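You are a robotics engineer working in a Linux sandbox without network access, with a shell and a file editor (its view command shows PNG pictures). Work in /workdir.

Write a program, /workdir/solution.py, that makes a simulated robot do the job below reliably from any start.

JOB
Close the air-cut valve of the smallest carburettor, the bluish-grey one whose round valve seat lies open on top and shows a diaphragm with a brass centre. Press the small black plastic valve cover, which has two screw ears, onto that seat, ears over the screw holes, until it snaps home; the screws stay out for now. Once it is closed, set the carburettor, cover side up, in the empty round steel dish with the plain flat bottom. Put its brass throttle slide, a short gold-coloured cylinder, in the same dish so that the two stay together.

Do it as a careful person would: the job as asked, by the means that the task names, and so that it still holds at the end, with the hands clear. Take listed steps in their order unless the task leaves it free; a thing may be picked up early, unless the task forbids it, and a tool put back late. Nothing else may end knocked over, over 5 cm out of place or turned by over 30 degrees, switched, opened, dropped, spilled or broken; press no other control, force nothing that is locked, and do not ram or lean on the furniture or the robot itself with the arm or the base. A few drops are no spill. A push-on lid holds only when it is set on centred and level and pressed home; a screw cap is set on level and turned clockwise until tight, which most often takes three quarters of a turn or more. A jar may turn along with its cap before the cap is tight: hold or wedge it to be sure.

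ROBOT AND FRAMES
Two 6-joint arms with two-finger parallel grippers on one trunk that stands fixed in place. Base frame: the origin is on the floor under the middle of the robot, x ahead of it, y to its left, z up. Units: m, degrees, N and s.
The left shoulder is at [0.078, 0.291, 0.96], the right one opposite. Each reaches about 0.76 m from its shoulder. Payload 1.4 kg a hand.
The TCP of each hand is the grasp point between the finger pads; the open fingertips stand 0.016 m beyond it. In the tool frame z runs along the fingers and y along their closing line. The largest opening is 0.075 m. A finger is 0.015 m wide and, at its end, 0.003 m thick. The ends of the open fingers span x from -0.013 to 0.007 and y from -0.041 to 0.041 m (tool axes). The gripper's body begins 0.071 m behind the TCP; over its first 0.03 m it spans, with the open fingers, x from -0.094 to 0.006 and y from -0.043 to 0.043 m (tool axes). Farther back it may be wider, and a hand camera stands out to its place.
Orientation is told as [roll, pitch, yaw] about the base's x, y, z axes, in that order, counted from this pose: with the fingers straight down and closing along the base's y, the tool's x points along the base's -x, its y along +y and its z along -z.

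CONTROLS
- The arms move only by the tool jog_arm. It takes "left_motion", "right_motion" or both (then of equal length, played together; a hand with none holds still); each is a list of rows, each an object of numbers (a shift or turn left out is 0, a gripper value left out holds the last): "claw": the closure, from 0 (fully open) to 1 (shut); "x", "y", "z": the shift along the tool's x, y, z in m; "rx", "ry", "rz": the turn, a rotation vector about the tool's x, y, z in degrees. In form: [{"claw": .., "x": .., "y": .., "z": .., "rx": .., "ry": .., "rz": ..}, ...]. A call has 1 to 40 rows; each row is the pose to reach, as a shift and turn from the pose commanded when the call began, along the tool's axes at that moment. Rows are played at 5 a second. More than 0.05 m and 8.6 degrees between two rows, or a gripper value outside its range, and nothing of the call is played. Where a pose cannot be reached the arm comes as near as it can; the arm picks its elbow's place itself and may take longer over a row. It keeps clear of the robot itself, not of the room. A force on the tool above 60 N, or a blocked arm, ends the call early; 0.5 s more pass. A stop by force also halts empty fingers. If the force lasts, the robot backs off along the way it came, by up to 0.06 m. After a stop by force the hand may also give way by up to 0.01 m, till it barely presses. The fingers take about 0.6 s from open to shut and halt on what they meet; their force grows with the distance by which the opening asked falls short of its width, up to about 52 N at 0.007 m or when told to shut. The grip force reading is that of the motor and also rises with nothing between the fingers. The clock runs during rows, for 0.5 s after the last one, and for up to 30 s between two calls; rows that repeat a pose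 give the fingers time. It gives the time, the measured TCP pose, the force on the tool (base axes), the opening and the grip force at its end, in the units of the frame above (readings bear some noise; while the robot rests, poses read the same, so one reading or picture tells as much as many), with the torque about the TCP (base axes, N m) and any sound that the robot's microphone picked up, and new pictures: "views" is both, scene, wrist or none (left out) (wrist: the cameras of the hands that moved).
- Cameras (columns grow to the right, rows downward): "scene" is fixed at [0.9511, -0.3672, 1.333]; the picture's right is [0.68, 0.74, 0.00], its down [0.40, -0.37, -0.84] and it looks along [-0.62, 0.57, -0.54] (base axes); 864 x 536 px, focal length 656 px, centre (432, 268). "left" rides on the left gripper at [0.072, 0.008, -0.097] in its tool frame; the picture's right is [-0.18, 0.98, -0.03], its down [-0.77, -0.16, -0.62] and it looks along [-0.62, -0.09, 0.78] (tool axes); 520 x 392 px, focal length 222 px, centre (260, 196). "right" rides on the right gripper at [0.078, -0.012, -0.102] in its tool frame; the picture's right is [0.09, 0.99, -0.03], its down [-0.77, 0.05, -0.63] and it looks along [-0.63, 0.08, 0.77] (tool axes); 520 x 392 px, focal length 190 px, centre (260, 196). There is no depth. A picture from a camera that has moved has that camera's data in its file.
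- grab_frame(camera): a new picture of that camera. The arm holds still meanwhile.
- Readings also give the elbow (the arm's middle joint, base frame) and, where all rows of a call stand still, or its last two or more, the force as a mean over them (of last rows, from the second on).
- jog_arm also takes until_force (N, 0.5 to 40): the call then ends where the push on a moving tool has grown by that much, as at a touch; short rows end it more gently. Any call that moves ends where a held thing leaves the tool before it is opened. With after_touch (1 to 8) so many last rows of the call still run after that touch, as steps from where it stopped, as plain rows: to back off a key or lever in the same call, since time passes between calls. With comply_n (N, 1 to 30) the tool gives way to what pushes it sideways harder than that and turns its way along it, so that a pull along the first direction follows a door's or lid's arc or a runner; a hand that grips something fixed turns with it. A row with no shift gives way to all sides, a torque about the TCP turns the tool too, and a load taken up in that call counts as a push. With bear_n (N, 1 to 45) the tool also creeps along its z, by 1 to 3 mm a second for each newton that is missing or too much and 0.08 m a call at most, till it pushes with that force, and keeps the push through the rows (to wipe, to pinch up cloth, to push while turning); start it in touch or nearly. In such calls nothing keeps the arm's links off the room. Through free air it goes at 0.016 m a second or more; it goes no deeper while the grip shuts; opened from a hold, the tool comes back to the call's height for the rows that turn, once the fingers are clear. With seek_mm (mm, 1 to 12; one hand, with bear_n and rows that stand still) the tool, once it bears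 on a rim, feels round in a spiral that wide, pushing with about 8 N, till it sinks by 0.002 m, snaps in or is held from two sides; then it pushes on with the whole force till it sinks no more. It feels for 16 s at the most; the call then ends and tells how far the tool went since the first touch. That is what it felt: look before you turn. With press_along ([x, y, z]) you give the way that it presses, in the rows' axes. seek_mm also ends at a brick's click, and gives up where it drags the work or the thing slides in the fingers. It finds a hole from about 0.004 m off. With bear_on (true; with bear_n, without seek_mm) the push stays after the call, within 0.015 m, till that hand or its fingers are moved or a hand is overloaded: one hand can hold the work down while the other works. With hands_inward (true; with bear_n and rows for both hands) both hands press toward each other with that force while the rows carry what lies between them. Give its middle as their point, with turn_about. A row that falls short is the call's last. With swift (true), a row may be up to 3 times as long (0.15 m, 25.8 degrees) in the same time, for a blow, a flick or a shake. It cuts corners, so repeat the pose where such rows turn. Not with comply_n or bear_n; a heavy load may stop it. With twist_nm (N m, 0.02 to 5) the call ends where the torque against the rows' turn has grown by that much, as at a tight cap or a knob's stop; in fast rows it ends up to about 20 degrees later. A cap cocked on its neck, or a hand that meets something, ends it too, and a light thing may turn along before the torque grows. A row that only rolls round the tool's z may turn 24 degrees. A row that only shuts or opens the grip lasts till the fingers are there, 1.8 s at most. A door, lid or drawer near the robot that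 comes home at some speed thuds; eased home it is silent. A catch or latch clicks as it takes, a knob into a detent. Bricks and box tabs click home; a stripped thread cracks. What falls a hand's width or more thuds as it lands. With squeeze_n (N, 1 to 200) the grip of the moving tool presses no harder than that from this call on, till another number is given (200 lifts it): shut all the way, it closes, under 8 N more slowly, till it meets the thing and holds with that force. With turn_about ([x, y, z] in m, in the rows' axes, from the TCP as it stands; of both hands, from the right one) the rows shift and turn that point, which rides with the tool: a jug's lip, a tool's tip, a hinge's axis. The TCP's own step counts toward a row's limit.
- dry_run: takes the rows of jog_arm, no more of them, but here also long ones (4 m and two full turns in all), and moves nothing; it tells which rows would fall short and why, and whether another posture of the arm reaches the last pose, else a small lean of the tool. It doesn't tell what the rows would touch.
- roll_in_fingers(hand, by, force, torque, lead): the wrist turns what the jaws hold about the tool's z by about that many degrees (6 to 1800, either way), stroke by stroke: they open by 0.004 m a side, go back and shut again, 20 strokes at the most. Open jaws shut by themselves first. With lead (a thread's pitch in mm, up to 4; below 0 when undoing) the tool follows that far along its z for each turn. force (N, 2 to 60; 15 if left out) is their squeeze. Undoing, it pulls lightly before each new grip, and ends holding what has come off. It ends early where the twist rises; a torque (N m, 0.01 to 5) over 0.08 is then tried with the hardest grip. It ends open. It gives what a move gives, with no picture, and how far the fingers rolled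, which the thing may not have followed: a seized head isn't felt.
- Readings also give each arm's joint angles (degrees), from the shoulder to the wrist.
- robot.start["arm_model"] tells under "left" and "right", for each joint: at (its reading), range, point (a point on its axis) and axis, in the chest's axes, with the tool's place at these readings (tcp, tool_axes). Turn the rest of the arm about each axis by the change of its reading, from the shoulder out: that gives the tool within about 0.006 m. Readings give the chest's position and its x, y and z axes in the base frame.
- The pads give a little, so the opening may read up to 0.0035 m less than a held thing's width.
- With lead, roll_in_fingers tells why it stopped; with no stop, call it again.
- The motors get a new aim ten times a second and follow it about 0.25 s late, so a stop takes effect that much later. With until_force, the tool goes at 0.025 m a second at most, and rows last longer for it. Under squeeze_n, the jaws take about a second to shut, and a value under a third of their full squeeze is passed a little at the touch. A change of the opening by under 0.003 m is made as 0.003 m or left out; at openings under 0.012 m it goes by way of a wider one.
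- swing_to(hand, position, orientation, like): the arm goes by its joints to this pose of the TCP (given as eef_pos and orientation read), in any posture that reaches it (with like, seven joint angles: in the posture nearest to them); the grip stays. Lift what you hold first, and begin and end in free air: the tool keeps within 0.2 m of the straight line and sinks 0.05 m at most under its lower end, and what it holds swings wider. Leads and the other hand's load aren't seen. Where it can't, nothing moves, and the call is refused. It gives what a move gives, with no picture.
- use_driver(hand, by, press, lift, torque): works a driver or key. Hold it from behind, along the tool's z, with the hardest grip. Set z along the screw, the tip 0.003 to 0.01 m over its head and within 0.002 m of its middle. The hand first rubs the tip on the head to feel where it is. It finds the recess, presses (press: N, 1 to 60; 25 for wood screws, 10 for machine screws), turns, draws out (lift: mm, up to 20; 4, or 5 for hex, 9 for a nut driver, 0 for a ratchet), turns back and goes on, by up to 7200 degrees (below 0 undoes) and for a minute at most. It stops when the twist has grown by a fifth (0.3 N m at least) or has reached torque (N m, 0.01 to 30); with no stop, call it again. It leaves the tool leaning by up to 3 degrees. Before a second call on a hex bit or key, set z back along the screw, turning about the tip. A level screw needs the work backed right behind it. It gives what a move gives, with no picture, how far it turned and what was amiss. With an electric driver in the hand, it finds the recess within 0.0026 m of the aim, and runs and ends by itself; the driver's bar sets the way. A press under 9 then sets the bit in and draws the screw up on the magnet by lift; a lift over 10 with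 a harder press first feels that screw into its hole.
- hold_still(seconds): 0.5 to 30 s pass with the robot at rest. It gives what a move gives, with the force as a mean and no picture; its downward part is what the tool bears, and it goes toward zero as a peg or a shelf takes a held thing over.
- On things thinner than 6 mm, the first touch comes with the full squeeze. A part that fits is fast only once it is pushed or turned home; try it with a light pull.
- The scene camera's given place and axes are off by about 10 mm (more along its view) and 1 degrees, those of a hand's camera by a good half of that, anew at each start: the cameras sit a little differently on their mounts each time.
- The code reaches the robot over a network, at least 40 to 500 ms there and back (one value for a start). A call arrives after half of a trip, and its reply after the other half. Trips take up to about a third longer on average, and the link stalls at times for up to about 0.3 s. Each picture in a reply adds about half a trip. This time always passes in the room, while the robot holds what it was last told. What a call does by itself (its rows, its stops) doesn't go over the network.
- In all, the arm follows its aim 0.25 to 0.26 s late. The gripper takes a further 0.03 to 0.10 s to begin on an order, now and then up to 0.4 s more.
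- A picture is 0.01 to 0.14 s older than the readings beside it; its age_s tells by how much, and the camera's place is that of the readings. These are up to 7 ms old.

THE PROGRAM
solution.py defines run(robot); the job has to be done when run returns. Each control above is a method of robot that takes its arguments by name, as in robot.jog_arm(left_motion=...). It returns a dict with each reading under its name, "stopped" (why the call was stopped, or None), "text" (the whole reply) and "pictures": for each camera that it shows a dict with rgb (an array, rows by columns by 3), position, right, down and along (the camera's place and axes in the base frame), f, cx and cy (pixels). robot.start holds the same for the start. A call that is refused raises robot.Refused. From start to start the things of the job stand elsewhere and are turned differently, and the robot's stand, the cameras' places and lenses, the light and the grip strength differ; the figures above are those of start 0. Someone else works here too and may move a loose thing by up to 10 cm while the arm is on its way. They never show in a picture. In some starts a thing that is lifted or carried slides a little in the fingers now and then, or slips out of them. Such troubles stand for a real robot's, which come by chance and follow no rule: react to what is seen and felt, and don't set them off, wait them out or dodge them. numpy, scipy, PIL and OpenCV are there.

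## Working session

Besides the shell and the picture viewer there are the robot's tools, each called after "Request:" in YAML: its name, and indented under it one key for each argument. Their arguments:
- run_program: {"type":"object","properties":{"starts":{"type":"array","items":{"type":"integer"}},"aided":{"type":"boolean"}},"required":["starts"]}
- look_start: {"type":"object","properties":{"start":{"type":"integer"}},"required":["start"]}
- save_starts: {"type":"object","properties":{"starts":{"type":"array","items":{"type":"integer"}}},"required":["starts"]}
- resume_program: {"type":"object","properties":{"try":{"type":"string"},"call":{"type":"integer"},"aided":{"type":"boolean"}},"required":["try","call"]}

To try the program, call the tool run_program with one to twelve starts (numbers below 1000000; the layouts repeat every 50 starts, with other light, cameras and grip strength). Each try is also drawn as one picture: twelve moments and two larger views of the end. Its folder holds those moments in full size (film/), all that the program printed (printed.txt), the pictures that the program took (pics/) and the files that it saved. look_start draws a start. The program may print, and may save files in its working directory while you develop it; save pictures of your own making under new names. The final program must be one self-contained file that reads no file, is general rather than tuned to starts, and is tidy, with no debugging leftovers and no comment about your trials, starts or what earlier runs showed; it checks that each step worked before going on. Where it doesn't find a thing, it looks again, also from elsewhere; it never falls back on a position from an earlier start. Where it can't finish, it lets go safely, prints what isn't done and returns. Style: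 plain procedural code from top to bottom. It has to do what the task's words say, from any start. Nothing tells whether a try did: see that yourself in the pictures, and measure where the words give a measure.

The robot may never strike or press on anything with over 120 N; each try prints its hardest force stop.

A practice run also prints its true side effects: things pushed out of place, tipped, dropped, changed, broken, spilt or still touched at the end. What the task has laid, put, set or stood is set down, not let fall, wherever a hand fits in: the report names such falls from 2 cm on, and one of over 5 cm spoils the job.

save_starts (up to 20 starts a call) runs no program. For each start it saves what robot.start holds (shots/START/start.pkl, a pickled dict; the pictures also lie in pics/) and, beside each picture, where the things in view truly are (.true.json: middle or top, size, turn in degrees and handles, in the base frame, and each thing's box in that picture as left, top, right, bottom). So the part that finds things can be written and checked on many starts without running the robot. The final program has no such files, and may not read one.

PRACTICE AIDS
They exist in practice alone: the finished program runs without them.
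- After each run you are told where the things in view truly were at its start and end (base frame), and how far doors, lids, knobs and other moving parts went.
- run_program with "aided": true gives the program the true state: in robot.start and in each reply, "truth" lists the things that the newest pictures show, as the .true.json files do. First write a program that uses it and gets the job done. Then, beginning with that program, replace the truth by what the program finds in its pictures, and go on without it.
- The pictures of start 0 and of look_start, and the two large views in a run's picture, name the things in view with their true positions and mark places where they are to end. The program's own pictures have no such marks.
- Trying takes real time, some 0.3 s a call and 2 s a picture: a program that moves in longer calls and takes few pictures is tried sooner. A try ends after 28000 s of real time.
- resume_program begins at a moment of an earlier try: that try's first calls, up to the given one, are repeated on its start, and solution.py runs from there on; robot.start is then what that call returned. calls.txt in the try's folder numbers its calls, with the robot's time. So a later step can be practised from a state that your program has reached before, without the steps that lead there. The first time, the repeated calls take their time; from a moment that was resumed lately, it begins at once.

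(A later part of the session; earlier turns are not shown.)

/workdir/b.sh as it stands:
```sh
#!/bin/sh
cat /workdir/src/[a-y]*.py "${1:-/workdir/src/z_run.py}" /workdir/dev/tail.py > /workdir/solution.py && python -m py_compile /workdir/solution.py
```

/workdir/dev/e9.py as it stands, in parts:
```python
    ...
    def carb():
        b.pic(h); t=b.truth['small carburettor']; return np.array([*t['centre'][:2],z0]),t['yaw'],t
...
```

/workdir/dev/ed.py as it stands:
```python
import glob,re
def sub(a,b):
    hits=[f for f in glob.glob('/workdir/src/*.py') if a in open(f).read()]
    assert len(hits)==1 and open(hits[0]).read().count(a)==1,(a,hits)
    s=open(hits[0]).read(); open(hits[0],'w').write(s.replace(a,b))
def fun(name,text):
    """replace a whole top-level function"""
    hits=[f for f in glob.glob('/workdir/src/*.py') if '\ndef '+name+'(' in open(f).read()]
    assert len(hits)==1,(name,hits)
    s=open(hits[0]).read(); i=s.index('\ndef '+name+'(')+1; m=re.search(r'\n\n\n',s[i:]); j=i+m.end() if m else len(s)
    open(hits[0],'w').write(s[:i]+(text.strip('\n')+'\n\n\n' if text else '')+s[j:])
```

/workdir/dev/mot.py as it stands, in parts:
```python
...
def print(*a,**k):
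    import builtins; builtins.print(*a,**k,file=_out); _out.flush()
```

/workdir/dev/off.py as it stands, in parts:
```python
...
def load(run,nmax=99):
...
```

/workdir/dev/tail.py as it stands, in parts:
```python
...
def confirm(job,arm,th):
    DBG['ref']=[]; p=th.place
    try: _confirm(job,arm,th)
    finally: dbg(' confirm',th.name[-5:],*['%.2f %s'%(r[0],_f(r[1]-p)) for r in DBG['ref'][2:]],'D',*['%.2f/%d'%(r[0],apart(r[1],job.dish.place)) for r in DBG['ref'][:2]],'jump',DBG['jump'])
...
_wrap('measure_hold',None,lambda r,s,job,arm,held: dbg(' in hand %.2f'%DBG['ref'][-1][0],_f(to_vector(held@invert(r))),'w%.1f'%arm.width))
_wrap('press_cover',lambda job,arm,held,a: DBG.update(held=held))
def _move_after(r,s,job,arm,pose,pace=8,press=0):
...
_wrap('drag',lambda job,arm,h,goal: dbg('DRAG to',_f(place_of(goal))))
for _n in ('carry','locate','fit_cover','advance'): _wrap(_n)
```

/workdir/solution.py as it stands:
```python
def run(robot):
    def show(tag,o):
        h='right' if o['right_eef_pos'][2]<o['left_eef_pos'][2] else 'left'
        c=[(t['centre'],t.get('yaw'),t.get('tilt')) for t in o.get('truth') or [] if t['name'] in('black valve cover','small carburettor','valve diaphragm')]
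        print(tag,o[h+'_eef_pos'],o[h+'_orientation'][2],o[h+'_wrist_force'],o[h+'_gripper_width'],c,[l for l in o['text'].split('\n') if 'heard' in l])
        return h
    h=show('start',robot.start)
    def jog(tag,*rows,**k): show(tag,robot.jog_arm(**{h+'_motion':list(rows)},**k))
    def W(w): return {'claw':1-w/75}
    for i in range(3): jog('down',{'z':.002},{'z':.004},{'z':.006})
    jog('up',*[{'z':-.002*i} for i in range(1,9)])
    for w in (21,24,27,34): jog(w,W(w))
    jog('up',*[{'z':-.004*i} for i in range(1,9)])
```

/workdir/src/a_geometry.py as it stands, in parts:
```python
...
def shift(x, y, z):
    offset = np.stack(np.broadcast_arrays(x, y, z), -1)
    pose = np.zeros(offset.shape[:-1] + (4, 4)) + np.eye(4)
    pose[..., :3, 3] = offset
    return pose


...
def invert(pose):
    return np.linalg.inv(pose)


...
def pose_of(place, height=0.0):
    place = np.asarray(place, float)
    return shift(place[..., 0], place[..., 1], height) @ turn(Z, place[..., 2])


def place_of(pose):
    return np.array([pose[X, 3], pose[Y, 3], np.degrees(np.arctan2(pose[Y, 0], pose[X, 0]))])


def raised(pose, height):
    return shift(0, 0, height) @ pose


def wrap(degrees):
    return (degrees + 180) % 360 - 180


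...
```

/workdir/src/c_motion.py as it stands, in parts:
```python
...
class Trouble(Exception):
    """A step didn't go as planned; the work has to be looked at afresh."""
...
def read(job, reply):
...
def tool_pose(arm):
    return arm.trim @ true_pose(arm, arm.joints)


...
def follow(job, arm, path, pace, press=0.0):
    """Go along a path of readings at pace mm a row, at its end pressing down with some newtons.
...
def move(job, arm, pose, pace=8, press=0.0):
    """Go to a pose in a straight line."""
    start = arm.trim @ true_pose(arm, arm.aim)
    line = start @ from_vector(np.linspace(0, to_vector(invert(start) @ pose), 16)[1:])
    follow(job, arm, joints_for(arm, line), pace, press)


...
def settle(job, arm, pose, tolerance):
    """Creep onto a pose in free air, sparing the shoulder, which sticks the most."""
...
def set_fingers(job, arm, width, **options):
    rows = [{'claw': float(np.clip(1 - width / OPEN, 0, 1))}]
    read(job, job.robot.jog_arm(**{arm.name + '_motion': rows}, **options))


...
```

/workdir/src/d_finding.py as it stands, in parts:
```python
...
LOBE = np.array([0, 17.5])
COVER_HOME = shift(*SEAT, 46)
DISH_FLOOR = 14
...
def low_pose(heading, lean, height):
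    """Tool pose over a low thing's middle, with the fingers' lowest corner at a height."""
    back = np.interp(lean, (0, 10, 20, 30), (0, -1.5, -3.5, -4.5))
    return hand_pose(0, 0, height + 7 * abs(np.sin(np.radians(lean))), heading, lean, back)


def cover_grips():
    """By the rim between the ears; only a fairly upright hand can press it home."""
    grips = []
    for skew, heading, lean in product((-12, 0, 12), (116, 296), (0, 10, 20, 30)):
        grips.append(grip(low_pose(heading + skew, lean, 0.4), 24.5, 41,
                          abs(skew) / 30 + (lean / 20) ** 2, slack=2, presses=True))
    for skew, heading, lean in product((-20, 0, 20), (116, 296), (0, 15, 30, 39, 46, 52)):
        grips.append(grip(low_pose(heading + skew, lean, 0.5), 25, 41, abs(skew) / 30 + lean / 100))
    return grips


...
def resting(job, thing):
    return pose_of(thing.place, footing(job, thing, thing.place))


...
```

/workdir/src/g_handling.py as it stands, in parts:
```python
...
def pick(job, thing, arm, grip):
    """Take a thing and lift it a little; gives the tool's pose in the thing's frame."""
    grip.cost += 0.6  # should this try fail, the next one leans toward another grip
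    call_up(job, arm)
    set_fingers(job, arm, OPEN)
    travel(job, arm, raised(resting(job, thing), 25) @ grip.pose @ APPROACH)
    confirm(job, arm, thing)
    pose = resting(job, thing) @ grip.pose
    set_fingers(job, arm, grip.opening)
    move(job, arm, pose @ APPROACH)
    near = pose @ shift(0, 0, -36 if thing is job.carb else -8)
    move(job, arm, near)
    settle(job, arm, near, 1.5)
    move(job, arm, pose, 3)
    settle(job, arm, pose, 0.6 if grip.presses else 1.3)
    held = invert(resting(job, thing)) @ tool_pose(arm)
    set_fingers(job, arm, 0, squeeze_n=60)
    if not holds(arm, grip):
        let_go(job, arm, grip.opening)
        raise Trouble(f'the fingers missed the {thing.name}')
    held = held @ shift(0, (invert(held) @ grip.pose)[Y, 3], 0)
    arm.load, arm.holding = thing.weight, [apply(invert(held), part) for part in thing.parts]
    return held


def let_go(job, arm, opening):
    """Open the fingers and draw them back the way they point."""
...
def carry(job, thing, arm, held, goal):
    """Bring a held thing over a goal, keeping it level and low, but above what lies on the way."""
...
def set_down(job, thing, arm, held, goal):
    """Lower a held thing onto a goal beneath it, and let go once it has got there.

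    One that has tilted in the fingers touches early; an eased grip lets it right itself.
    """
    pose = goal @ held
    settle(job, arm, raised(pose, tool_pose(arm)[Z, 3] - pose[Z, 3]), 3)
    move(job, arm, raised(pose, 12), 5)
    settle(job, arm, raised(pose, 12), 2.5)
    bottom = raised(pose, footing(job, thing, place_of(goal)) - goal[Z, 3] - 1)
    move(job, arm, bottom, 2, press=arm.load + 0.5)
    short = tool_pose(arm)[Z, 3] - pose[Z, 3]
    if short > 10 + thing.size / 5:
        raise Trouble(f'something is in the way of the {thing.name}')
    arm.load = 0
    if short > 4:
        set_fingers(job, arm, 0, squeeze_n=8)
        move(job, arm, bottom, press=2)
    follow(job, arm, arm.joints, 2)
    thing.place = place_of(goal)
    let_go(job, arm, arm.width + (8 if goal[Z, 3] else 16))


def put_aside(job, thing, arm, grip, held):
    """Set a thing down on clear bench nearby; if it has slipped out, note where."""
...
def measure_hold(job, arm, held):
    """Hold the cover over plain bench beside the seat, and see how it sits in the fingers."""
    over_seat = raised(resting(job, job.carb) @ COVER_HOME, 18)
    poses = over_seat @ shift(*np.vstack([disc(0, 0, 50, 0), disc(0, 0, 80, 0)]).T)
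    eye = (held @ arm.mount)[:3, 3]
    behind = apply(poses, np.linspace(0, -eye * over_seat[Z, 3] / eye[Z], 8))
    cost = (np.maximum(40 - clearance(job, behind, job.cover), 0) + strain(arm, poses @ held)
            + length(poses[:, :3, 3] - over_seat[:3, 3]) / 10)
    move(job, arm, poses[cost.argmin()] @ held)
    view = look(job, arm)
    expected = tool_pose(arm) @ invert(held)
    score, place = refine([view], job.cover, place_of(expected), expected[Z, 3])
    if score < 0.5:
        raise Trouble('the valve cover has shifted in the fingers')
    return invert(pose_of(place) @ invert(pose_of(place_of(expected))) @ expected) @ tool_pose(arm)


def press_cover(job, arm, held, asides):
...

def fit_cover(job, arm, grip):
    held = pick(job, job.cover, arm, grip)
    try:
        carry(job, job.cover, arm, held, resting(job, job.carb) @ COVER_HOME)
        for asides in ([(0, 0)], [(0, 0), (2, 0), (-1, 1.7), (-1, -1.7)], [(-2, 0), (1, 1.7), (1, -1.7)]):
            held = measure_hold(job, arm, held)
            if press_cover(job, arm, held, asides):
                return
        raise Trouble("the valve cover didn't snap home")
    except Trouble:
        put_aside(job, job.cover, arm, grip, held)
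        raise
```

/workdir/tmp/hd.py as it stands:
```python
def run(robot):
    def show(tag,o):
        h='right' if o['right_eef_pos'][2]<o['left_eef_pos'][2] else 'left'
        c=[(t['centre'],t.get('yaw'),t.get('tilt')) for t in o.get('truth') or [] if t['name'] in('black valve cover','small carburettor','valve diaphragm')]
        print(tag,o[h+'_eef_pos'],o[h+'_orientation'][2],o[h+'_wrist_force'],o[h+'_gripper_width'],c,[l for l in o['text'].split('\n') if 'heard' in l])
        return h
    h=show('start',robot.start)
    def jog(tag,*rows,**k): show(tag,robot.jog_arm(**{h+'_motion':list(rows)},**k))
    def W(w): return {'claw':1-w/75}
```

```bash
cd /workdir && cat > dev/yaw.py <<'E'
import pickle,sys,glob,numpy as np,re
for r in sorted(sum((glob.glob('/workdir/runs/'+a+'*/job.pkl') for a in sys.argv[1:]),[])):
    job,allv,log=pickle.load(open(r,'rb')); L=open(r.replace('job.pkl','out.txt')).read().split('\n'); st=0
    for l in L:
        if 'PICK cover' in l: g=l.split(None,3)[3]; st=1
        if 'in hand' in l and st==1: ih=l.split(None,3)[3].replace('-0.0','0.0').replace(' 0.0 0.0 0.0 ',' | '); st=2
        if 'press 1.5' in l and st==2:
            st=0; n=int(l.split()[0]); S=[]
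            for i in range(n-3,n):
                T={t['name']:t for t in log[i][2].get('truth') or []}
                if 'black valve cover' in T and 'small carburettor' in T:
                    d,c=T['black valve cover'],T['small carburettor']; a=np.radians(c['yaw']); v=(np.array(d['centre'])-c['centre'])*1000
                    S.append((v[0]*np.cos(a)+v[1]*np.sin(a),-v[0]*np.sin(a)+v[1]*np.cos(a),(d['yaw']-c['yaw']+180)%360-180))
            print(r.split('/')[3],g,ih,'true',np.round(S[-1][:2],1),np.mean(S,0)[2].round(1),l.split()[-1])
E
python dev/yaw.py 021 022 023 024 026 027
```

```text
021_start1 right w25 h116 l10 0.66 (-0.7 0.6 | -0.9) w24.1 true [ 17.  -30.4] 1.0 True
021_start11 right w25 h116 l0 0.63 (0.4 -1.4 | 0.2) w24.1 true [ 16.4 -30.9] 1.0 True
021_start15 right w25 h-64 l0 0.69 (-0.3 -0.5 | 1.1) w24.1 true [ 14.7 -29.3] 0.0 True
021_start20 right w25 h116 l0 0.66 (-0.1 -0.9 | -0.8) w24.2 true [ 16.5 -32.1] 2.0 True
022_start0 left w24 h116 l20 0.69 (-0.6 1.0 | -1.3) w24.0 true [ 15.8 -31.3] 3.0 True
022_start17 left w24 h-64 l10 0.70 (0.2 -0.8 | 1.4) w24.0 true [ 17.  -30.7] 0.7 True
022_start18 left w24 h-64 l10 0.71 (0.3 -1.0 | 2.5) w23.7 true [ 15.8 -29.8] -2.0 True
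022_start25 left w24 h-64 l0 0.71 (-0.6 0.6 | 0.8) w24.2 true [ 17.9 -31.1] 0.0 True
022_start3 right w24 h116 l0 0.66 (-0.3 -0.6 | 0.6) w24.2 true [ 16.4 -31.5] 1.0 True
022_start36 right w24 h116 l0 0.68 (-0.5 0.3 | 0.4) w24.4 true [ 15.5 -31.6] 0.0 True
022_start7 left w24 h-64 l0 0.71 (-0.2 0.3 | 0.6) w24.1 true [ 17.7 -30.4] 1.0 True
023_start13 right w24 h116 l0 0.65 (0.0 -0.7 | 0.3) w24.6 true [ 17.2 -30.5] 0.0 True
023_start18 left w24 h116 l0 0.61 (0.0 -1.4 | 0.2) w24.6 true [ 15.4 -30.5] 0.7 True
023_start3 right w24 h-64 l0 0.70 (-0.3 -0.6 | 0.7) w24.6 true [ 14.9 -30.7] 0.0 True
023_start30 right w24 h-64 l0 0.71 (-0.3 -0.7 | 0.5) w23.9 true [ 15.9 -30.4] -1.0 True
023_start5 right w24 h-64 l0 0.72 (-1.0 0.7 | 0.8) w24.5 true [ 15.9 -30.6] 1.0 True
023_start8 right w24 h116 l0 0.64 (-0.6 -0.3 | 0.2) w23.9 true [ 16.6 -29.7] 1.0 True
024_start12 left w24 h-64 l0 0.71 (-0.2 | 0.0 1.7) w24.2 true [ 16.2 -31. ] 0.0 True
024_start14 right w24 h116 l0 0.61 (-0.6 0.5 | -0.9) w23.8 true [ 17.5 -29.1] 4.0 False
026_start26 right w24 h116 l10 0.67 (-0.3 0.1 | -0.7) w24.2 true [ 16.3 -31. ] 1.0 True
026_start29 right w24 h116 l10 0.66 (-0.2 -0.2 | -0.7) w24.3 true [ 15.1 -31.2] 1.7 True
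026_start39 right w24 h-64 l0 0.70 (-0.2 | 0.0 1.9) w24.5 true [ 16.  -30.1] -1.0 True
026_start6 right w24 h116 l0 0.66 (-0.3 -1.0 | 0.5) w24.4 true [ 16.2 -30.7] 1.0 True
027_start2 right w24 h116 l0 0.67 (-0.6 0.1 | -0.5) w24.5 true [ 15.3 -31.6] 1.0 True
027_start22 right w24 h116 l0 0.65 (-0.2 -0.8 | 0.7) w24.4 true [ 16.  -31.3] 0.0 True
027_start27 right w24 h116 l20 0.66 (0.2 0.3 | -3.1) w23.4 true [ 14.8 -29.8] 3.3 False
027_start27 right w24 h116 l10 0.67 (-0.1 -0.6 | -0.8) w23.4 true [ 15.7 -30.1] 1.0 True
027_start28 right w24 h116 l0 0.66 (-0.4 -0.5 | -0.5) w24.4 true [ 16.8 -30.1] 1.0 False
027_start28 right w24 h116 l10 0.67 (-1.0 0.1 | 4.2) w24.4 true [ 16.3 -31.8] -0.7 False
027_start28 right w24 h104 l0 0.68 (-0.8 0.5 | 1.1) w24.8 true [ 17.  -31.1] -2.0 True
027_start28 left w24 h-64 l10 0.71 (0.7 -3.3 | 4.6) w24.4 true [ 15.8 -29.3] -2.0 True
027_start28 right w24 h104 l10 0.70 (-1.2 1.8 | -1.6) w24.8 true [ 17.1 -32.1] -1.0 False
027_start37 right w24 h-64 l0 0.71 (-1.0 0.4 | 1.4) w24.5 true [ 16.2 -30.5] 0.7 True
027_start9 left w24 h116 l20 0.66 (-1.5 0.2 | 2.8) w23.6 true [ 17.3 -29.8] -2.0 True
```

```bash
cd /workdir && cat > tmp/e.py <<'E'
import sys; sys.path.insert(0,'dev')
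from ed import *
sub("COVER_HOME = shift(*SEAT, 46)","COVER_HOME = pose_of((*SEAT, -1), 46)")
sub("""    if short > 4:
        set_fingers(job, arm, 0, squeeze_n=8)
        move(job, arm, bottom, press=2)
""","""    if thing.weight or short > 4:
        set_fingers(job, arm, 0, squeeze_n=8)
        move(job, arm, bottom, press=3)
""")
sub("""        raise Trouble('the valve cover has shifted in the fingers')
""","""        raise Trouble('the valve cover has shifted in the fingers')
    if abs(wrap(place[2] - place_of(expected)[2])) < 6:  # less than a half-hidden cover can show
        place[2] = place_of(expected)[2]
""")
fun('press_cover','''
def press_cover(job, arm, held):
    """Press the held cover onto the seat, with small turns and shifts in turn, till it snaps home."""
    move(job, arm, raised(resting(job, job.carb) @ COVER_HOME, 55) @ held)
    confirm(job, arm, job.carb)
    home = resting(job, job.carb) @ COVER_HOME
    move(job, arm, raised(home, 12) @ held)
    for aside in (0, 0, 0), (0, 0, 3.5), (0, 0, -3.5), (2, 0, 0), (-1, 1.7, 0), (-1, -1.7, 0):
        pose = home @ pose_of(aside) @ held
        move(job, arm, raised(pose, 5), 3)
        settle(job, arm, raised(pose, 5), 0.5)
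        move(job, arm, raised(pose, -1), 1.5, press=1.5)
        for force in (4, 8):
            move(job, arm, raised(pose, -1), press=force)
            if job.snapped:
                follow(job, arm, arm.joints, 2, press=1)
                let_go(job, arm, arm.width + 10)
                return
    move(job, arm, raised(home, 18) @ held, 3)
    raise Trouble("the valve cover didn't snap home")
''')
fun('fit_cover','''
def fit_cover(job, arm, grip):
    held = pick(job, job.cover, arm, grip)
    job.carb.looks = CARB_OPEN
    try:
        carry(job, job.cover, arm, held, resting(job, job.carb) @ COVER_HOME)
        held = measure_hold(job, arm, held)
        press_cover(job, arm, held)
    except Trouble:
        put_aside(job, job.cover, arm, grip, held)
        raise
''')
E
python tmp/e.py; sed -i 's/lambda job,arm,held,a: DBG.update(held=held)/lambda job,arm,held: DBG.update(held=held)/' dev/tail.py
cat tmp/hd.py > solution.py; cat >> solution.py <<'E'
    import numpy as np
    from scipy.spatial.transform import Rotation as R
    M=(R.from_euler('xyz',robot.start[h+'_orientation'],degrees=True)*R.from_euler('y',180,degrees=True)).as_matrix()
    def B(*v): return dict(zip('xyz',(M.T@np.array(v)/1000).tolist()))
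    print(robot.start[h+'_orientation'])
    robot.grab_frame(camera=h); robot.grab_frame(camera='scene')
    for i in range(7): jog('down',B(0,0,-1),B(0,0,-2))
    robot.grab_frame(camera=h); robot.grab_frame(camera='scene')
    jog('shut',W(0),squeeze_n=60)
    robot.grab_frame(camera=h)
E
```

```text
(no output)
```

Request:
resume_program:
  try: "024_start37"
  call: 195
  aided: true

```text
start 37: the program ran to its end; ended at 643 s after 13 calls; force stops 0; side effects: valve cover is still touched; picture: runs/030_start37/film.png
truly, at the start (base frame, m): small carburettor middle [0.713, 0.096, 0.806], turned -9.0 degrees; steel parts dish middle [0.534, 0.335, 0.803], turned 26.0 degrees; brass throttle slide middle [0.502, 0.163, 0.791], turned 2.0 degrees; black valve cover middle [0.649, -0.051, 0.787], turned -84.0 degrees
truly, at the end (base frame, m): small carburettor middle [0.517, -0.107, 0.806], turned -22.0 degrees; steel parts dish middle [0.485, 0.318, 0.803], turned 26.0 degrees; brass throttle slide middle [0.502, 0.163, 0.791], turned 2.0 degrees; black valve cover middle [0.649, -0.049, 0.787], turned -85.0 degrees; valve diaphragm middle [0.52, -0.142, 0.827]; paper offcut middle [0.896, 0.1, 0.8], its own corners [[0.854, 0.145, 0.793], [0.891, 0.05, 0.783], [0.916, 0.065, 0.798], [0.924, 0.146, 0.824]], 100% lying open; clutch pulley middle [0.951, 0.156, 0.802], turned -85.0 degrees; long paper towel middle [0.903, -0.364, 0.784], its own corners [[0.803, -0.297, 0.783], [0.799, -0.397, 0.783], [1.0, -0.388, 0.785], [0.921, -0.299, 0.785]], 100% lying open; white wrapping paper middle [0.943, 0.24, 0.801], its own corners [[0.868, 0.3, 0.782], [0.861, 0.172, 0.789], [0.999, 0.164, 0.82], [1.011, 0.324, 0.787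]], 100% lying open
start [0.6419, -0.0394, 0.8237] 57.1 [-4.3, -1.7, 0.3] 0.0409 [([0.517, -0.107, 0.806], -22.0, 0), ([0.649, -0.051, 0.787], -84.0, 0), ([0.52, -0.142, 0.827], None, None)] []
[-7.4, -52.1, 57.1]
down [0.6417, -0.0389, 0.8235] 57.1 [-3.9, -1.7, 0.2] 0.0409 [([0.517, -0.107, 0.806], -22.0, 0), ([0.649, -0.051, 0.787], -84.0, 0), ([0.52, -0.142, 0.827], None, None)] []
down [0.6421, -0.0386, 0.8238] 57.3 [-5.9, -3.1, 1.7] 0.0409 [([0.517, -0.107, 0.806], -22.0, 0), ([0.649, -0.051, 0.787], -84.0, 0), ([0.52, -0.142, 0.827], None, None)] []
down [0.6427, -0.0384, 0.823] 57.3 [-3.9, -1.8, 1.3] 0.0409 [([0.517, -0.107, 0.806], -22.0, 0), ([0.649, -0.051, 0.787], -84.0, 0), ([0.52, -0.142, 0.827], None, None)] []
down [0.6439, -0.0383, 0.8232] 57.6 [1.0, 0.5, 0.9] 0.0409 [([0.517, -0.107, 0.806], -22.0, 0), ([0.649, -0.051, 0.787], -84.0, 0), ([0.52, -0.142, 0.827], None, None)] []
down [0.6437, -0.0379, 0.8229] 57.6 [-0.4, -0.9, 2.3] 0.0409 [([0.517, -0.107, 0.806], -22.0, 0), ([0.649, -0.051, 0.787], -84.0, 0), ([0.52, -0.142, 0.827], None, None)] []
down [0.6438, -0.038, 0.8227] 57.6 [-1.4, -0.7, 2.7] 0.0409 [([0.517, -0.107, 0.806], -22.0, 0), ([0.649, -0.051, 0.787], -84.0, 0), ([0.52, -0.142, 0.827], None, None)] []
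down [0.6439, -0.038, 0.8224] 57.6 [-1.3, -0.8, 3.9] 0.0409 [([0.517, -0.107, 0.806], -22.0, 0), ([0.649, -0.051, 0.787], -84.0, 0), ([0.52, -0.142, 0.827], None, None)] []
shut [0.6441, -0.037, 0.8227] 57.9 [-0.1, -0.5, 2.5] 0.0242 [([0.517, -0.107, 0.806], -22.0, 0), ([0.649, -0.049, 0.787], -85.0, 0), ([0.52, -0.142, 0.827], None, None)] []
```

```bash
cd /workdir && cat >> tmp/hd.py <<'E'
    import numpy as np
    from scipy.spatial.transform import Rotation as R
    M=(R.from_euler('xyz',robot.start[h+'_orientation'],degrees=True)*R.from_euler('y',180,degrees=True)).as_matrix()
    def B(*v): return dict(zip('xyz',(M.T@np.array(v)/1000).tolist()))
E
sed -i "s/in('black valve cover','small carburettor','valve diaphragm')/in('black valve cover',)/" tmp/hd.py
cat tmp/hd.py > solution.py; cat >> solution.py <<'E'
    for f in (8,15,25,40,60):
        jog(f,W(0),squeeze_n=f)
        robot.grab_frame(camera=h)
E
```

```text
(no output)
```

Request:
resume_program:
  try: "024_start37"
  call: 195
  aided: true

```text
start 37: the program ran to its end; ended at 642 s after 10 calls; force stops 0; side effects: valve cover is still touched; picture: runs/031_start37/film.png
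truly, at the start (base frame, m): small carburettor middle [0.713, 0.096, 0.806], turned -9.0 degrees; steel parts dish middle [0.534, 0.335, 0.803], turned 26.0 degrees; brass throttle slide middle [0.502, 0.163, 0.791], turned 2.0 degrees; black valve cover middle [0.649, -0.051, 0.787], turned -84.0 degrees
truly, at the end (base frame, m): small carburettor middle [0.517, -0.107, 0.806], turned -22.0 degrees; steel parts dish middle [0.485, 0.318, 0.803], turned 26.0 degrees; brass throttle slide middle [0.502, 0.163, 0.791], turned 2.0 degrees; black valve cover middle [0.654, -0.042, 0.787], turned -86.0 degrees; valve diaphragm middle [0.52, -0.142, 0.827]; paper offcut middle [0.896, 0.1, 0.8], its own corners [[0.854, 0.145, 0.793], [0.891, 0.05, 0.783], [0.916, 0.065, 0.798], [0.924, 0.146, 0.824]], 100% lying open; clutch pulley middle [0.951, 0.156, 0.802], turned -85.0 degrees; white wrapping paper middle [0.943, 0.24, 0.801], its own corners [[0.868, 0.3, 0.782], [0.861, 0.172, 0.789], [0.999, 0.164, 0.82], [1.011, 0.324, 0.787]], 100% lying open
start [0.6419, -0.0394, 0.8237] 57.1 [-4.3, -1.7, 0.3] 0.0409 [([0.649, -0.051, 0.787], -84.0, 0)] []
8 [0.6428, -0.0384, 0.825] 57.4 [1.2, 0.5, 1.1] 0.0084 [([0.654, -0.042, 0.787], -86.0, 0)] []
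15 [0.6428, -0.0384, 0.825] 57.4 [0.9, -0.3, 1.1] 0.0084 [([0.654, -0.042, 0.787], -86.0, 0)] []
25 [0.6427, -0.0385, 0.825] 57.4 [-2.0, -0.9, 0.8] 0.0081 [([0.654, -0.042, 0.787], -86.0, 0)] []
40 [0.6427, -0.0385, 0.825] 57.4 [-2.2, -1.2, 0.3] 0.0081 [([0.654, -0.042, 0.787], -86.0, 0)] []
60 [0.6427, -0.0385, 0.825] 57.4 [-2.2, -1.3, -0.6] 0.0081 [([0.654, -0.042, 0.787], -86.0, 0)] []
```

```bash
cd /workdir && ls runs/030_start37/pics runs/031_start37/pics | grep png | tr '\n' ' '; python - <<'E'
import cv2,glob,json,numpy as np
F=sorted(glob.glob('/workdir/runs/030_start37/pics/*scene.png'))[-2:]
j=json.load(open(F[0][:-4]+'.json')); print(j)
E
```

```text
236_right.png 237_scene.png 245_right.png 246_scene.png 248_right.png 238_right.png 240_right.png 242_right.png 244_right.png 246_right.png {'position': [1.1311, 0.4657, 1.4178], 'right': [-0.4576, 0.8892, 0.0], 'down': [0.5169, 0.266, -0.8136], 'along': [-0.7235, -0.3723, -0.5814], 'f': 736.3, 'cx': 432.0, 'cy': 268.0, 'age_s': 0.037}
```

```bash
cd /workdir && cat > tmp/e.py <<'E'
import sys; sys.path.insert(0,'dev')
from ed import *
fun('grip','''
def grip(pose, width, opening, cost=0.0, slack=6, bears=0.0, presses=False):
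    """A way to hold a thing: the tool's pose in its frame and the width that the fingers meet.

    While they shut, they may bear on the bench with some newtons, so as not to ride over a low rim.
    """
    return Record(pose=pose, width=width, opening=opening, cost=cost, slack=slack, bears=bears,
                  presses=presses)
''')
sub("back = np.interp(lean, (0, 10, 20, 30), (0, -1.5, -3.5, -4.5))","back = np.interp(lean, (0, 10, 20, 30, 46), (0, -1.5, -3.5, -4.5, -6))")
sub("abs(skew) / 30 + (lean / 20) ** 2, slack=2, presses=True))","abs(skew) / 30 + (lean / 20) ** 2, slack=2, bears=lean / 20, presses=True))")
sub("grips.append(grip(low_pose(heading + skew, lean, 0.5), 25, 41, abs(skew) / 30 + lean / 100))","""grips.append(grip(low_pose(heading + skew, lean, 0.5), 25, 41,
                          abs(skew) / 30 + lean / 100, bears=lean / 20))""")
sub("""    held = invert(resting(job, thing)) @ tool_pose(arm)
""","""    if grip.bears:
        move(job, arm, raised(pose, -0.5), press=grip.bears)
    held = invert(resting(job, thing)) @ tool_pose(arm)
""")
E
python tmp/e.py; ./b.sh
```

```text
(no output)
```

Request:
run_program:
  starts: [87,78,4,10,16,19]
  aided: true

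```text
start 87: the program ran to its end; ended at 1051 s after 360 calls; force stops 0; side effects: none; picture: runs/032_start87/film.png
truly, at the start (base frame, m): small carburettor middle [0.713, 0.096, 0.806], turned -9.0 degrees; steel parts dish middle [0.534, 0.335, 0.803], turned 26.0 degrees; brass throttle slide middle [0.502, 0.163, 0.791], turned 2.0 degrees; black valve cover middle [0.649, -0.051, 0.787], turned -84.0 degrees
truly, at the end (base frame, m): small carburettor middle [0.548, 0.342, 0.82], turned 20.0 degrees; steel parts dish middle [0.534, 0.335, 0.803], turned 26.0 degrees; brass throttle slide middle [0.49, 0.331, 0.805], turned -84.0 degrees; black valve cover middle [0.574, 0.318, 0.847], turned 23.0 degrees; valve diaphragm middle [0.575, 0.318, 0.841]
Setback: stopped in row 10 (right hand): the held thing left the tool; the commanded pose is now the measured one
Done

start 78: the program ran to its end; ended at 728 s after 257 calls; force stops 0; side effects: none; picture: runs/032_start78/film.png
truly, at the start (base frame, m): small carburettor middle [0.549, 0.097, 0.813], turned 91.0 degrees; steel parts dish middle [0.397, 0.257, 0.81], turned 72.0 degrees; brass throttle slide middle [0.403, 0.041, 0.798], turned 9.0 degrees; black valve cover middle [0.434, -0.121, 0.793], turned -107.0 degrees; long paper towel middle [0.633, -0.471, 0.791], its own corners [[0.547, -0.387, 0.789], [0.524, -0.484, 0.789], [0.723, -0.514, 0.791], [0.663, -0.411, 0.792]], 100% lying open; flat paper towel middle [0.686, -0.425, 0.79], its own corners [[0.62, -0.322, 0.789], [0.573, -0.502, 0.789], [0.747, -0.509, 0.798], [0.801, -0.364, 0.789]], 100% lying open; creased paper towel middle [0.634, -0.535, 0.791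], its own corners [[0.579, -0.474, 0.79], [0.593, -0.587, 0.79], [0.71, -0.593, 0.789], [0.707, -0.512, 0.79]], 100% lying open; crumpled tissue middle [0.721, -0.43, 0.798]; valve diaphragm middle [0.581, 0.114, 0.834]; wire brush middle [0.569, 0.447, 0.809], turned -79.0 degrees; carburettor top plate middle [0.709, -0.546, 0.795], turned -113.0 degrees; rusty nut middle [0.749, -0.554, 0.793], turned -76.0 degrees; paper offcut middle [0.727, -0.005, 0.812], its own corners [[0.696, 0.047, 0.805], [0.716, -0.052, 0.789], [0.741, -0.043, 0.809], [0.758, 0.032, 0.845]], 99% lying open
truly, at the end (base frame, m): small carburettor middle [0.413, 0.26, 0.827], turned 1.0 degrees; steel parts dish middle [0.397, 0.257, 0.81], turned 72.0 degrees; brass throttle slide middle [0.358, 0.279, 0.811], turned -120.0 degrees; black valve cover middle [0.429, 0.229, 0.854], turned 0.0 degrees; valve diaphragm middle [0.43, 0.229, 0.848]; wire brush middle [0.569, 0.447, 0.809], turned -79.0 degrees
Done

start 4: the program ran to its end; ended at 770 s after 253 calls; force stops 0; side effects: none; picture: runs/032_start4/film.png
truly, at the start (base frame, m): small carburettor middle [0.411, -0.316, 0.801], turned -107.0 degrees; steel parts dish middle [0.462, -0.088, 0.799], turned 103.0 degrees; brass throttle slide middle [0.332, -0.218, 0.786], turned -13.0 degrees; valve diaphragm middle [0.376, -0.322, 0.822]; black valve cover middle [0.261, -0.383, 0.782], turned -118.0 degrees; paper offcut middle [0.562, -0.447, 0.796], its own corners [[0.561, -0.386, 0.788], [0.524, -0.481, 0.779], [0.553, -0.486, 0.794], [0.614, -0.432, 0.819]], 100% lying open
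truly, at the end (base frame, m): small carburettor middle [0.461, -0.101, 0.815], turned -100.0 degrees; steel parts dish middle [0.462, -0.088, 0.799], turned 103.0 degrees; brass throttle slide middle [0.446, -0.048, 0.8], turned 21.0 degrees; paper offcut middle [0.562, -0.447, 0.796], its own corners [[0.561, -0.386, 0.788], [0.524, -0.481, 0.779], [0.553, -0.486, 0.794], [0.614, -0.432, 0.819]], 100% lying open; long paper towel middle [0.246, -0.79, 0.779], its own corners [[0.219, -0.672, 0.778], [0.148, -0.741, 0.778], [0.299, -0.874, 0.78], [0.303, -0.755, 0.78]], 100% lying open; flat paper towel middle [0.316, -0.779, 0.778], its own corners [[0.316, -0.656, 0.778], [0.179, -0.783, 0.778], [0.321, -0.883, 0.787], [0.445, -0.79, 0.778]], 100% lying open; crumpled tissue middle [0.342, -0.802, 0.787]; black valve cover middle [0.428, -0.112, 0.842], turned -100.0 degrees; valve diaphragm middle [0.427, -0.111, 0.836]
truly, parts that move: parts scale tare button slides from 0 (shut) to 2 (open) mm: -0 at the start, -0 to -0 on the way, -0 at the end; choke lever turns from 0 (shut) to 50 (open) degrees: 0 at the start, 0 to 0 on the way, 0 at the end; throttle drum turns from 0 (shut) to 75 (open) degrees: -0 at the start, -0 to -0 on the way, -0 at the end; idle screw turns from 0 (shut) to 720 (open) degrees: 0 at the start, 0 to 0 on the way, 0 at the end
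Done

start 10: the program ran to its end; ended at 663 s after 219 calls; force stops 0; side effects: none; picture: runs/032_start10/film.png
truly, at the start (base frame, m): small carburettor middle [0.465, -0.252, 0.803], turned -76.0 degrees; steel parts dish middle [0.525, -0.029, 0.801], turned -26.0 degrees; brass throttle slide middle [0.334, -0.094, 0.788], turned -154.0 degrees; valve diaphragm middle [0.438, -0.275, 0.824]; black valve cover middle [0.295, -0.355, 0.784], turned -117.0 degrees; paper offcut middle [0.599, -0.418, 0.798], its own corners [[0.599, -0.357, 0.79], [0.561, -0.451, 0.781], [0.59, -0.456, 0.796], [0.65, -0.403, 0.822]], 100% lying open
truly, at the end (base frame, m): small carburettor middle [0.539, -0.022, 0.817], turned 20.0 degrees; steel parts dish middle [0.525, -0.029, 0.801], turned -25.0 degrees; brass throttle slide middle [0.483, -0.042, 0.802], turned 110.0 degrees; long paper towel middle [0.279, -0.762, 0.781], its own corners [[0.253, -0.644, 0.78], [0.181, -0.713, 0.78], [0.332, -0.846, 0.782], [0.336, -0.727, 0.782]], 100% lying open; flat paper towel middle [0.349, -0.752, 0.78], its own corners [[0.349, -0.629, 0.78], [0.212, -0.755, 0.78], [0.354, -0.855, 0.789], [0.478, -0.763, 0.78]], 100% lying open; crumpled tissue middle [0.375, -0.775, 0.788]; paper offcut middle [0.599, -0.418, 0.798], its own corners [[0.599, -0.357, 0.79], [0.561, -0.451, 0.781], [0.59, -0.456, 0.796], [0.65, -0.403, 0.822]], 100% lying open; creased paper towel middle [0.245, -0.816, 0.781], its own corners [[0.232, -0.735, 0.781], [0.182, -0.837, 0.781], [0.277, -0.906, 0.78], [0.319, -0.836, 0.781]], 100% lying open
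truly, parts that move: choke lever turns from 0 (shut) to 50 (open) degrees: 0 at the start, 0 to 0 on the way, 0 at the end; throttle drum turns from 0 (shut) to 75 (open) degrees: -0 at the start, -0 to -0 on the way, -0 at the end
Done

start 16: the program ran to its end; ended at 816 s after 263 calls; force stops 0; side effects: none; picture: runs/032_start16/film.png
truly, at the start (base frame, m): small carburettor middle [0.414, -0.094, 0.797], turned 64.0 degrees; steel parts dish middle [0.504, 0.095, 0.794], turned 18.0 degrees; brass throttle slide middle [0.33, 0.192, 0.782], turned 112.0 degrees; valve diaphragm middle [0.449, -0.093, 0.818]; black valve cover middle [0.405, -0.223, 0.778], turned -103.0 degrees; wire brush middle [0.562, 0.312, 0.793], turned -78.0 degrees; paper offcut middle [0.678, -0.111, 0.792], its own corners [[0.649, -0.058, 0.785], [0.661, -0.158, 0.774], [0.689, -0.149, 0.789], [0.716, -0.074, 0.817]], 100% lying open
truly, at the end (base frame, m): small carburettor middle [0.518, 0.096, 0.811], turned -1.0 degrees; steel parts dish middle [0.504, 0.095, 0.794], turned 18.0 degrees; brass throttle slide middle [0.463, 0.119, 0.796], turned -119.0 degrees; long paper towel middle [0.587, -0.567, 0.775], its own corners [[0.502, -0.481, 0.774], [0.478, -0.578, 0.774], [0.676, -0.611, 0.776], [0.618, -0.508, 0.776]], 100% lying open
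Done

start 19: the program ran to its end; ended at 733 s after 248 calls; force stops 0; side effects: none; picture: runs/032_start19/film.png
truly, at the start (base frame, m): small carburettor middle [0.421, 0.066, 0.798], turned 90.0 degrees; steel parts dish middle [0.441, 0.218, 0.796], turned 95.0 degrees; brass throttle slide middle [0.313, 0.132, 0.783], turned -168.0 degrees; black valve cover middle [0.399, -0.089, 0.779], turned -70.0 degrees; valve diaphragm middle [0.452, 0.082, 0.819]; wire brush middle [0.472, 0.526, 0.795], turned -81.0 degrees; paper offcut middle [0.661, 0.069, 0.799], its own corners [[0.627, 0.119, 0.792], [0.654, 0.022, 0.775], [0.677, 0.033, 0.795], [0.689, 0.108, 0.834]], 98% lying open
truly, at the end (base frame, m): small carburettor middle [0.458, 0.22, 0.812], turned 1.0 degrees; steel parts dish middle [0.44, 0.218, 0.796], turned 95.0 degrees; brass throttle slide middle [0.402, 0.241, 0.798], turned 61.0 degrees; wire brush middle [0.472, 0.526, 0.795], turned -81.0 degrees; black valve cover middle [0.474, 0.19, 0.84], turned 1.0 degrees; valve diaphragm middle [0.475, 0.19, 0.833]; small cleaning brush middle [0.573, 0.567, 0.783], turned -116.0 degrees
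truly, parts that move: parts scale tare button slides from 0 (shut) to 2 (open) mm: -0 at the start, -0 to -0 on the way, -0 at the end; choke lever turns from 0 (shut) to 50 (open) degrees: 0 at the start, 0 to 0 on the way, 0 at the end
Done
```

```bash
cd /workdir; tail -qn1 runs/032*/out.txt; cut -c1-130 runs/032_start87/out.txt | head -48; python dev/yaw.py 032; python dev/dia.py 032
```

```text
219 cpu 116 sim 663 MB 494
263 cpu 139 sim 815 MB 496
248 cpu 133 sim 733 MB 483
253 cpu 153 sim 770 MB 555
257 cpu 139 sim 727 MB 487
360 cpu 199 sim 1050 MB 537
55 overview
89 inspect dish 0.63 (520 336 0) moved 0.9
93 inspect ettor 0.76 (699 98 -8) moved 0.4
99 inspect cover 0.91 (633 -49 -83) moved 0.1
105 inspect slide 0.72 (488 163 3) moved 0.6
105 PICK ettor left w34 h0 l52
109  confirm ettor 0.44 (4.4 2.7 -10.2) 0.72 (0.7 -0.0 -0.1) D 0.02/128 0.72/1 jump (-0.1 -0.3 0.8) n247
116  held (-0.6 -0.1 -0.1 -0.1 -0.1 -0.1) w33.5 bend53
122  set_down (492.0 -120.0 -10.3) z0 from z23 load3.7 w33.5
128   press 3 (-188.2 -214.4 -48.5 0.1 0.2 -1.0) bend65 False
129  let_go w33.9 (-1.4 0.1 -1.1 0.1 0.1 0.0)
136 inspect ettor 0.73 (491 -119 -10) moved 0.8
136 PICK ettor left w34 h0 l45
140  confirm ettor 0.62 (-2.7 -0.0 -0.8) 0.66 (-0.2 0.1 0.2) D 0.00/172 0.72/1 jump (0.1 -0.1 0.3) n31
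147  held (-0.4 -0.0 0.6 0.0 0.3 -0.1) w33.5 bend56
153  set_down (500.0 -128.0 -20.9) z0 from z21 load3.6 w33.5
158   press 3 (-10.0 26.9 -50.0 0.1 0.5 -10.0) bend60 False
159  let_go w33.9 (-2.2 -1.0 -2.8 -0.0 0.4 -0.3)
168 inspect ettor 0.74 (497 -126 -21) moved 2.6
168 PICK cover right w25 h136 l46
172  confirm cover 0.85 (0.9 -0.6 0.2) 0.90 (-0.0 0.1 0.4) D 0.33/1 0.71/1 jump (-3.9 -0.5 -1.2) n131
181   press 2.3 (80.4 192.9 -57.4 0.8 -0.5 74.3) bend49 False
182  held (1.5 -1.6 -2.6 -0.5 -0.2 0.1) w21.8 bend50
183    >> jog_arm stopped in row 10 (right hand): the held thing left the tool; the commanded pose is now the measured one ['stopp
183 !! TROUBLE move stopped in row 10 (right hand): the held thing left the tool; the commanded pose is now the measured one
183  let_go w0.0 
193 inspect dish 0.71 (520 336 0) moved 0.2
199 inspect ettor 0.77 (497 -127 -21) moved 1.1
203 inspect cover 0.91 (627 -38 -89) moved 10.5
209 inspect slide 0.73 (488 162 0) moved 1.0
209 PICK cover right w25 h96 l39
215  confirm cover 0.86 (-0.8 0.1 0.1) 0.89 (-0.6 0.2 0.1) D 0.06/136 0.71/1 jump (0.5 1.9 1.7) n289
222   press 1.95 (96.0 188.9 -60.4 -1.6 5.6 29.0) bend40 False
223  held (0.1 -0.2 -1.5 -0.0 -0.2 -0.1) w23.0 bend40
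228  set_down (524.0 -240.0 -12.4) z0 from z12 load0.0 w23.0
231  let_go w23.0 (-0.6 -0.2 0.3 -0.1 0.1 -0.1)
238 inspect ettor 0.71 (498 -126 -21) moved 2.1
242 inspect cover 0.91 (518 -234 -14) moved 7.2
242 PICK cover right w24 h-64 l0
246  confirm cover 0.90 (3.0 2.1 0.9) 0.87 (0.2 0.8 0.9) D 0.00/172 0.72/0 jump (-0.4 -0.2 0.2) n0
254  held (-0.2 0.5 0.3 0.0 -0.1 -0.1) w23.8 bend59
260  in hand 0.68 (0.4 -0.9 -0.0 -0.0 -0.0 0.0) w23.8
263  confirm ettor 0.73 (-1.2 -0.1 -0.1) 0.66 (-1.0 -0.2 0.3) D 0.00/172 0.72/0 jump (0.0 -0.0 0.0) n0
266    >> jog_arm None ['heard: snap']
266   press 1.5 (-0.1 0.4 0.9 0.0 -0.1 0.1) bend62 True
267   press 4 (-0.2 0.4 0.0 0.0 -0.1 0.1) bend62 True
268  let_go w23.4 
277 inspect dish 0.67 (520 336 0) moved 0.3
032_start10 right w24 h116 l0 0.67 (-0.3 -0.7 | 0.0) w24.5 true [ 16.  -30.8] -1.0 True
032_start16 right w24 h116 l0 0.67 (-0.2 -0.8 | 0.0) w24.4 true [ 16.4 -31.4] 1.0 True
032_start19 right w24 h116 l0 0.67 (-0.3 -0.1 | 0.0) w24.6 true [ 17.1 -30.7] 0.0 True
032_start4 right w24 h116 l0 0.64 (-0.3 -0.2 | 0.0) w24.3 true [ 16.  -31.7] -1.0 True
032_start78 right w24 h116 l0 0.65 (-0.3 -0.4 | 0.0) w24.5 true [ 16.3 -31.9] -1.0 True
032_start87 right w24 h-64 l0 0.68 (0.4 -0.9 | 0.0) w23.8 true [ 14.2 -29.8] 2.0 True
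032_start10 [ 15.8 -31.8  21. ] [0. 0. 0.] tilt 0.0 []
032_start16 [ 16.2 -31.   21. ] [ 1.1 -0.8  0. ] tilt 2.0 ['right w34 h0 l37']
032_start19 [ 16. -31.  21.] [ 0.8 -1.1  0. ] tilt 1.0 ['right w34 h0 l37']
032_start4 [ 16.  -31.7  21. ] [0. 0. 0.] tilt 0.0 []
032_start78 [ 16.4 -32.3  21. ] [-0.8 -0.4  0. ] tilt 7.0 ['left w49 h-90 l35']
032_start87 [ 16.2 -31.9  21. ] [-1.2  0.2  0. ] tilt 2.0 ['left w34 h0 l52', 'left w34 h0 l45']
```

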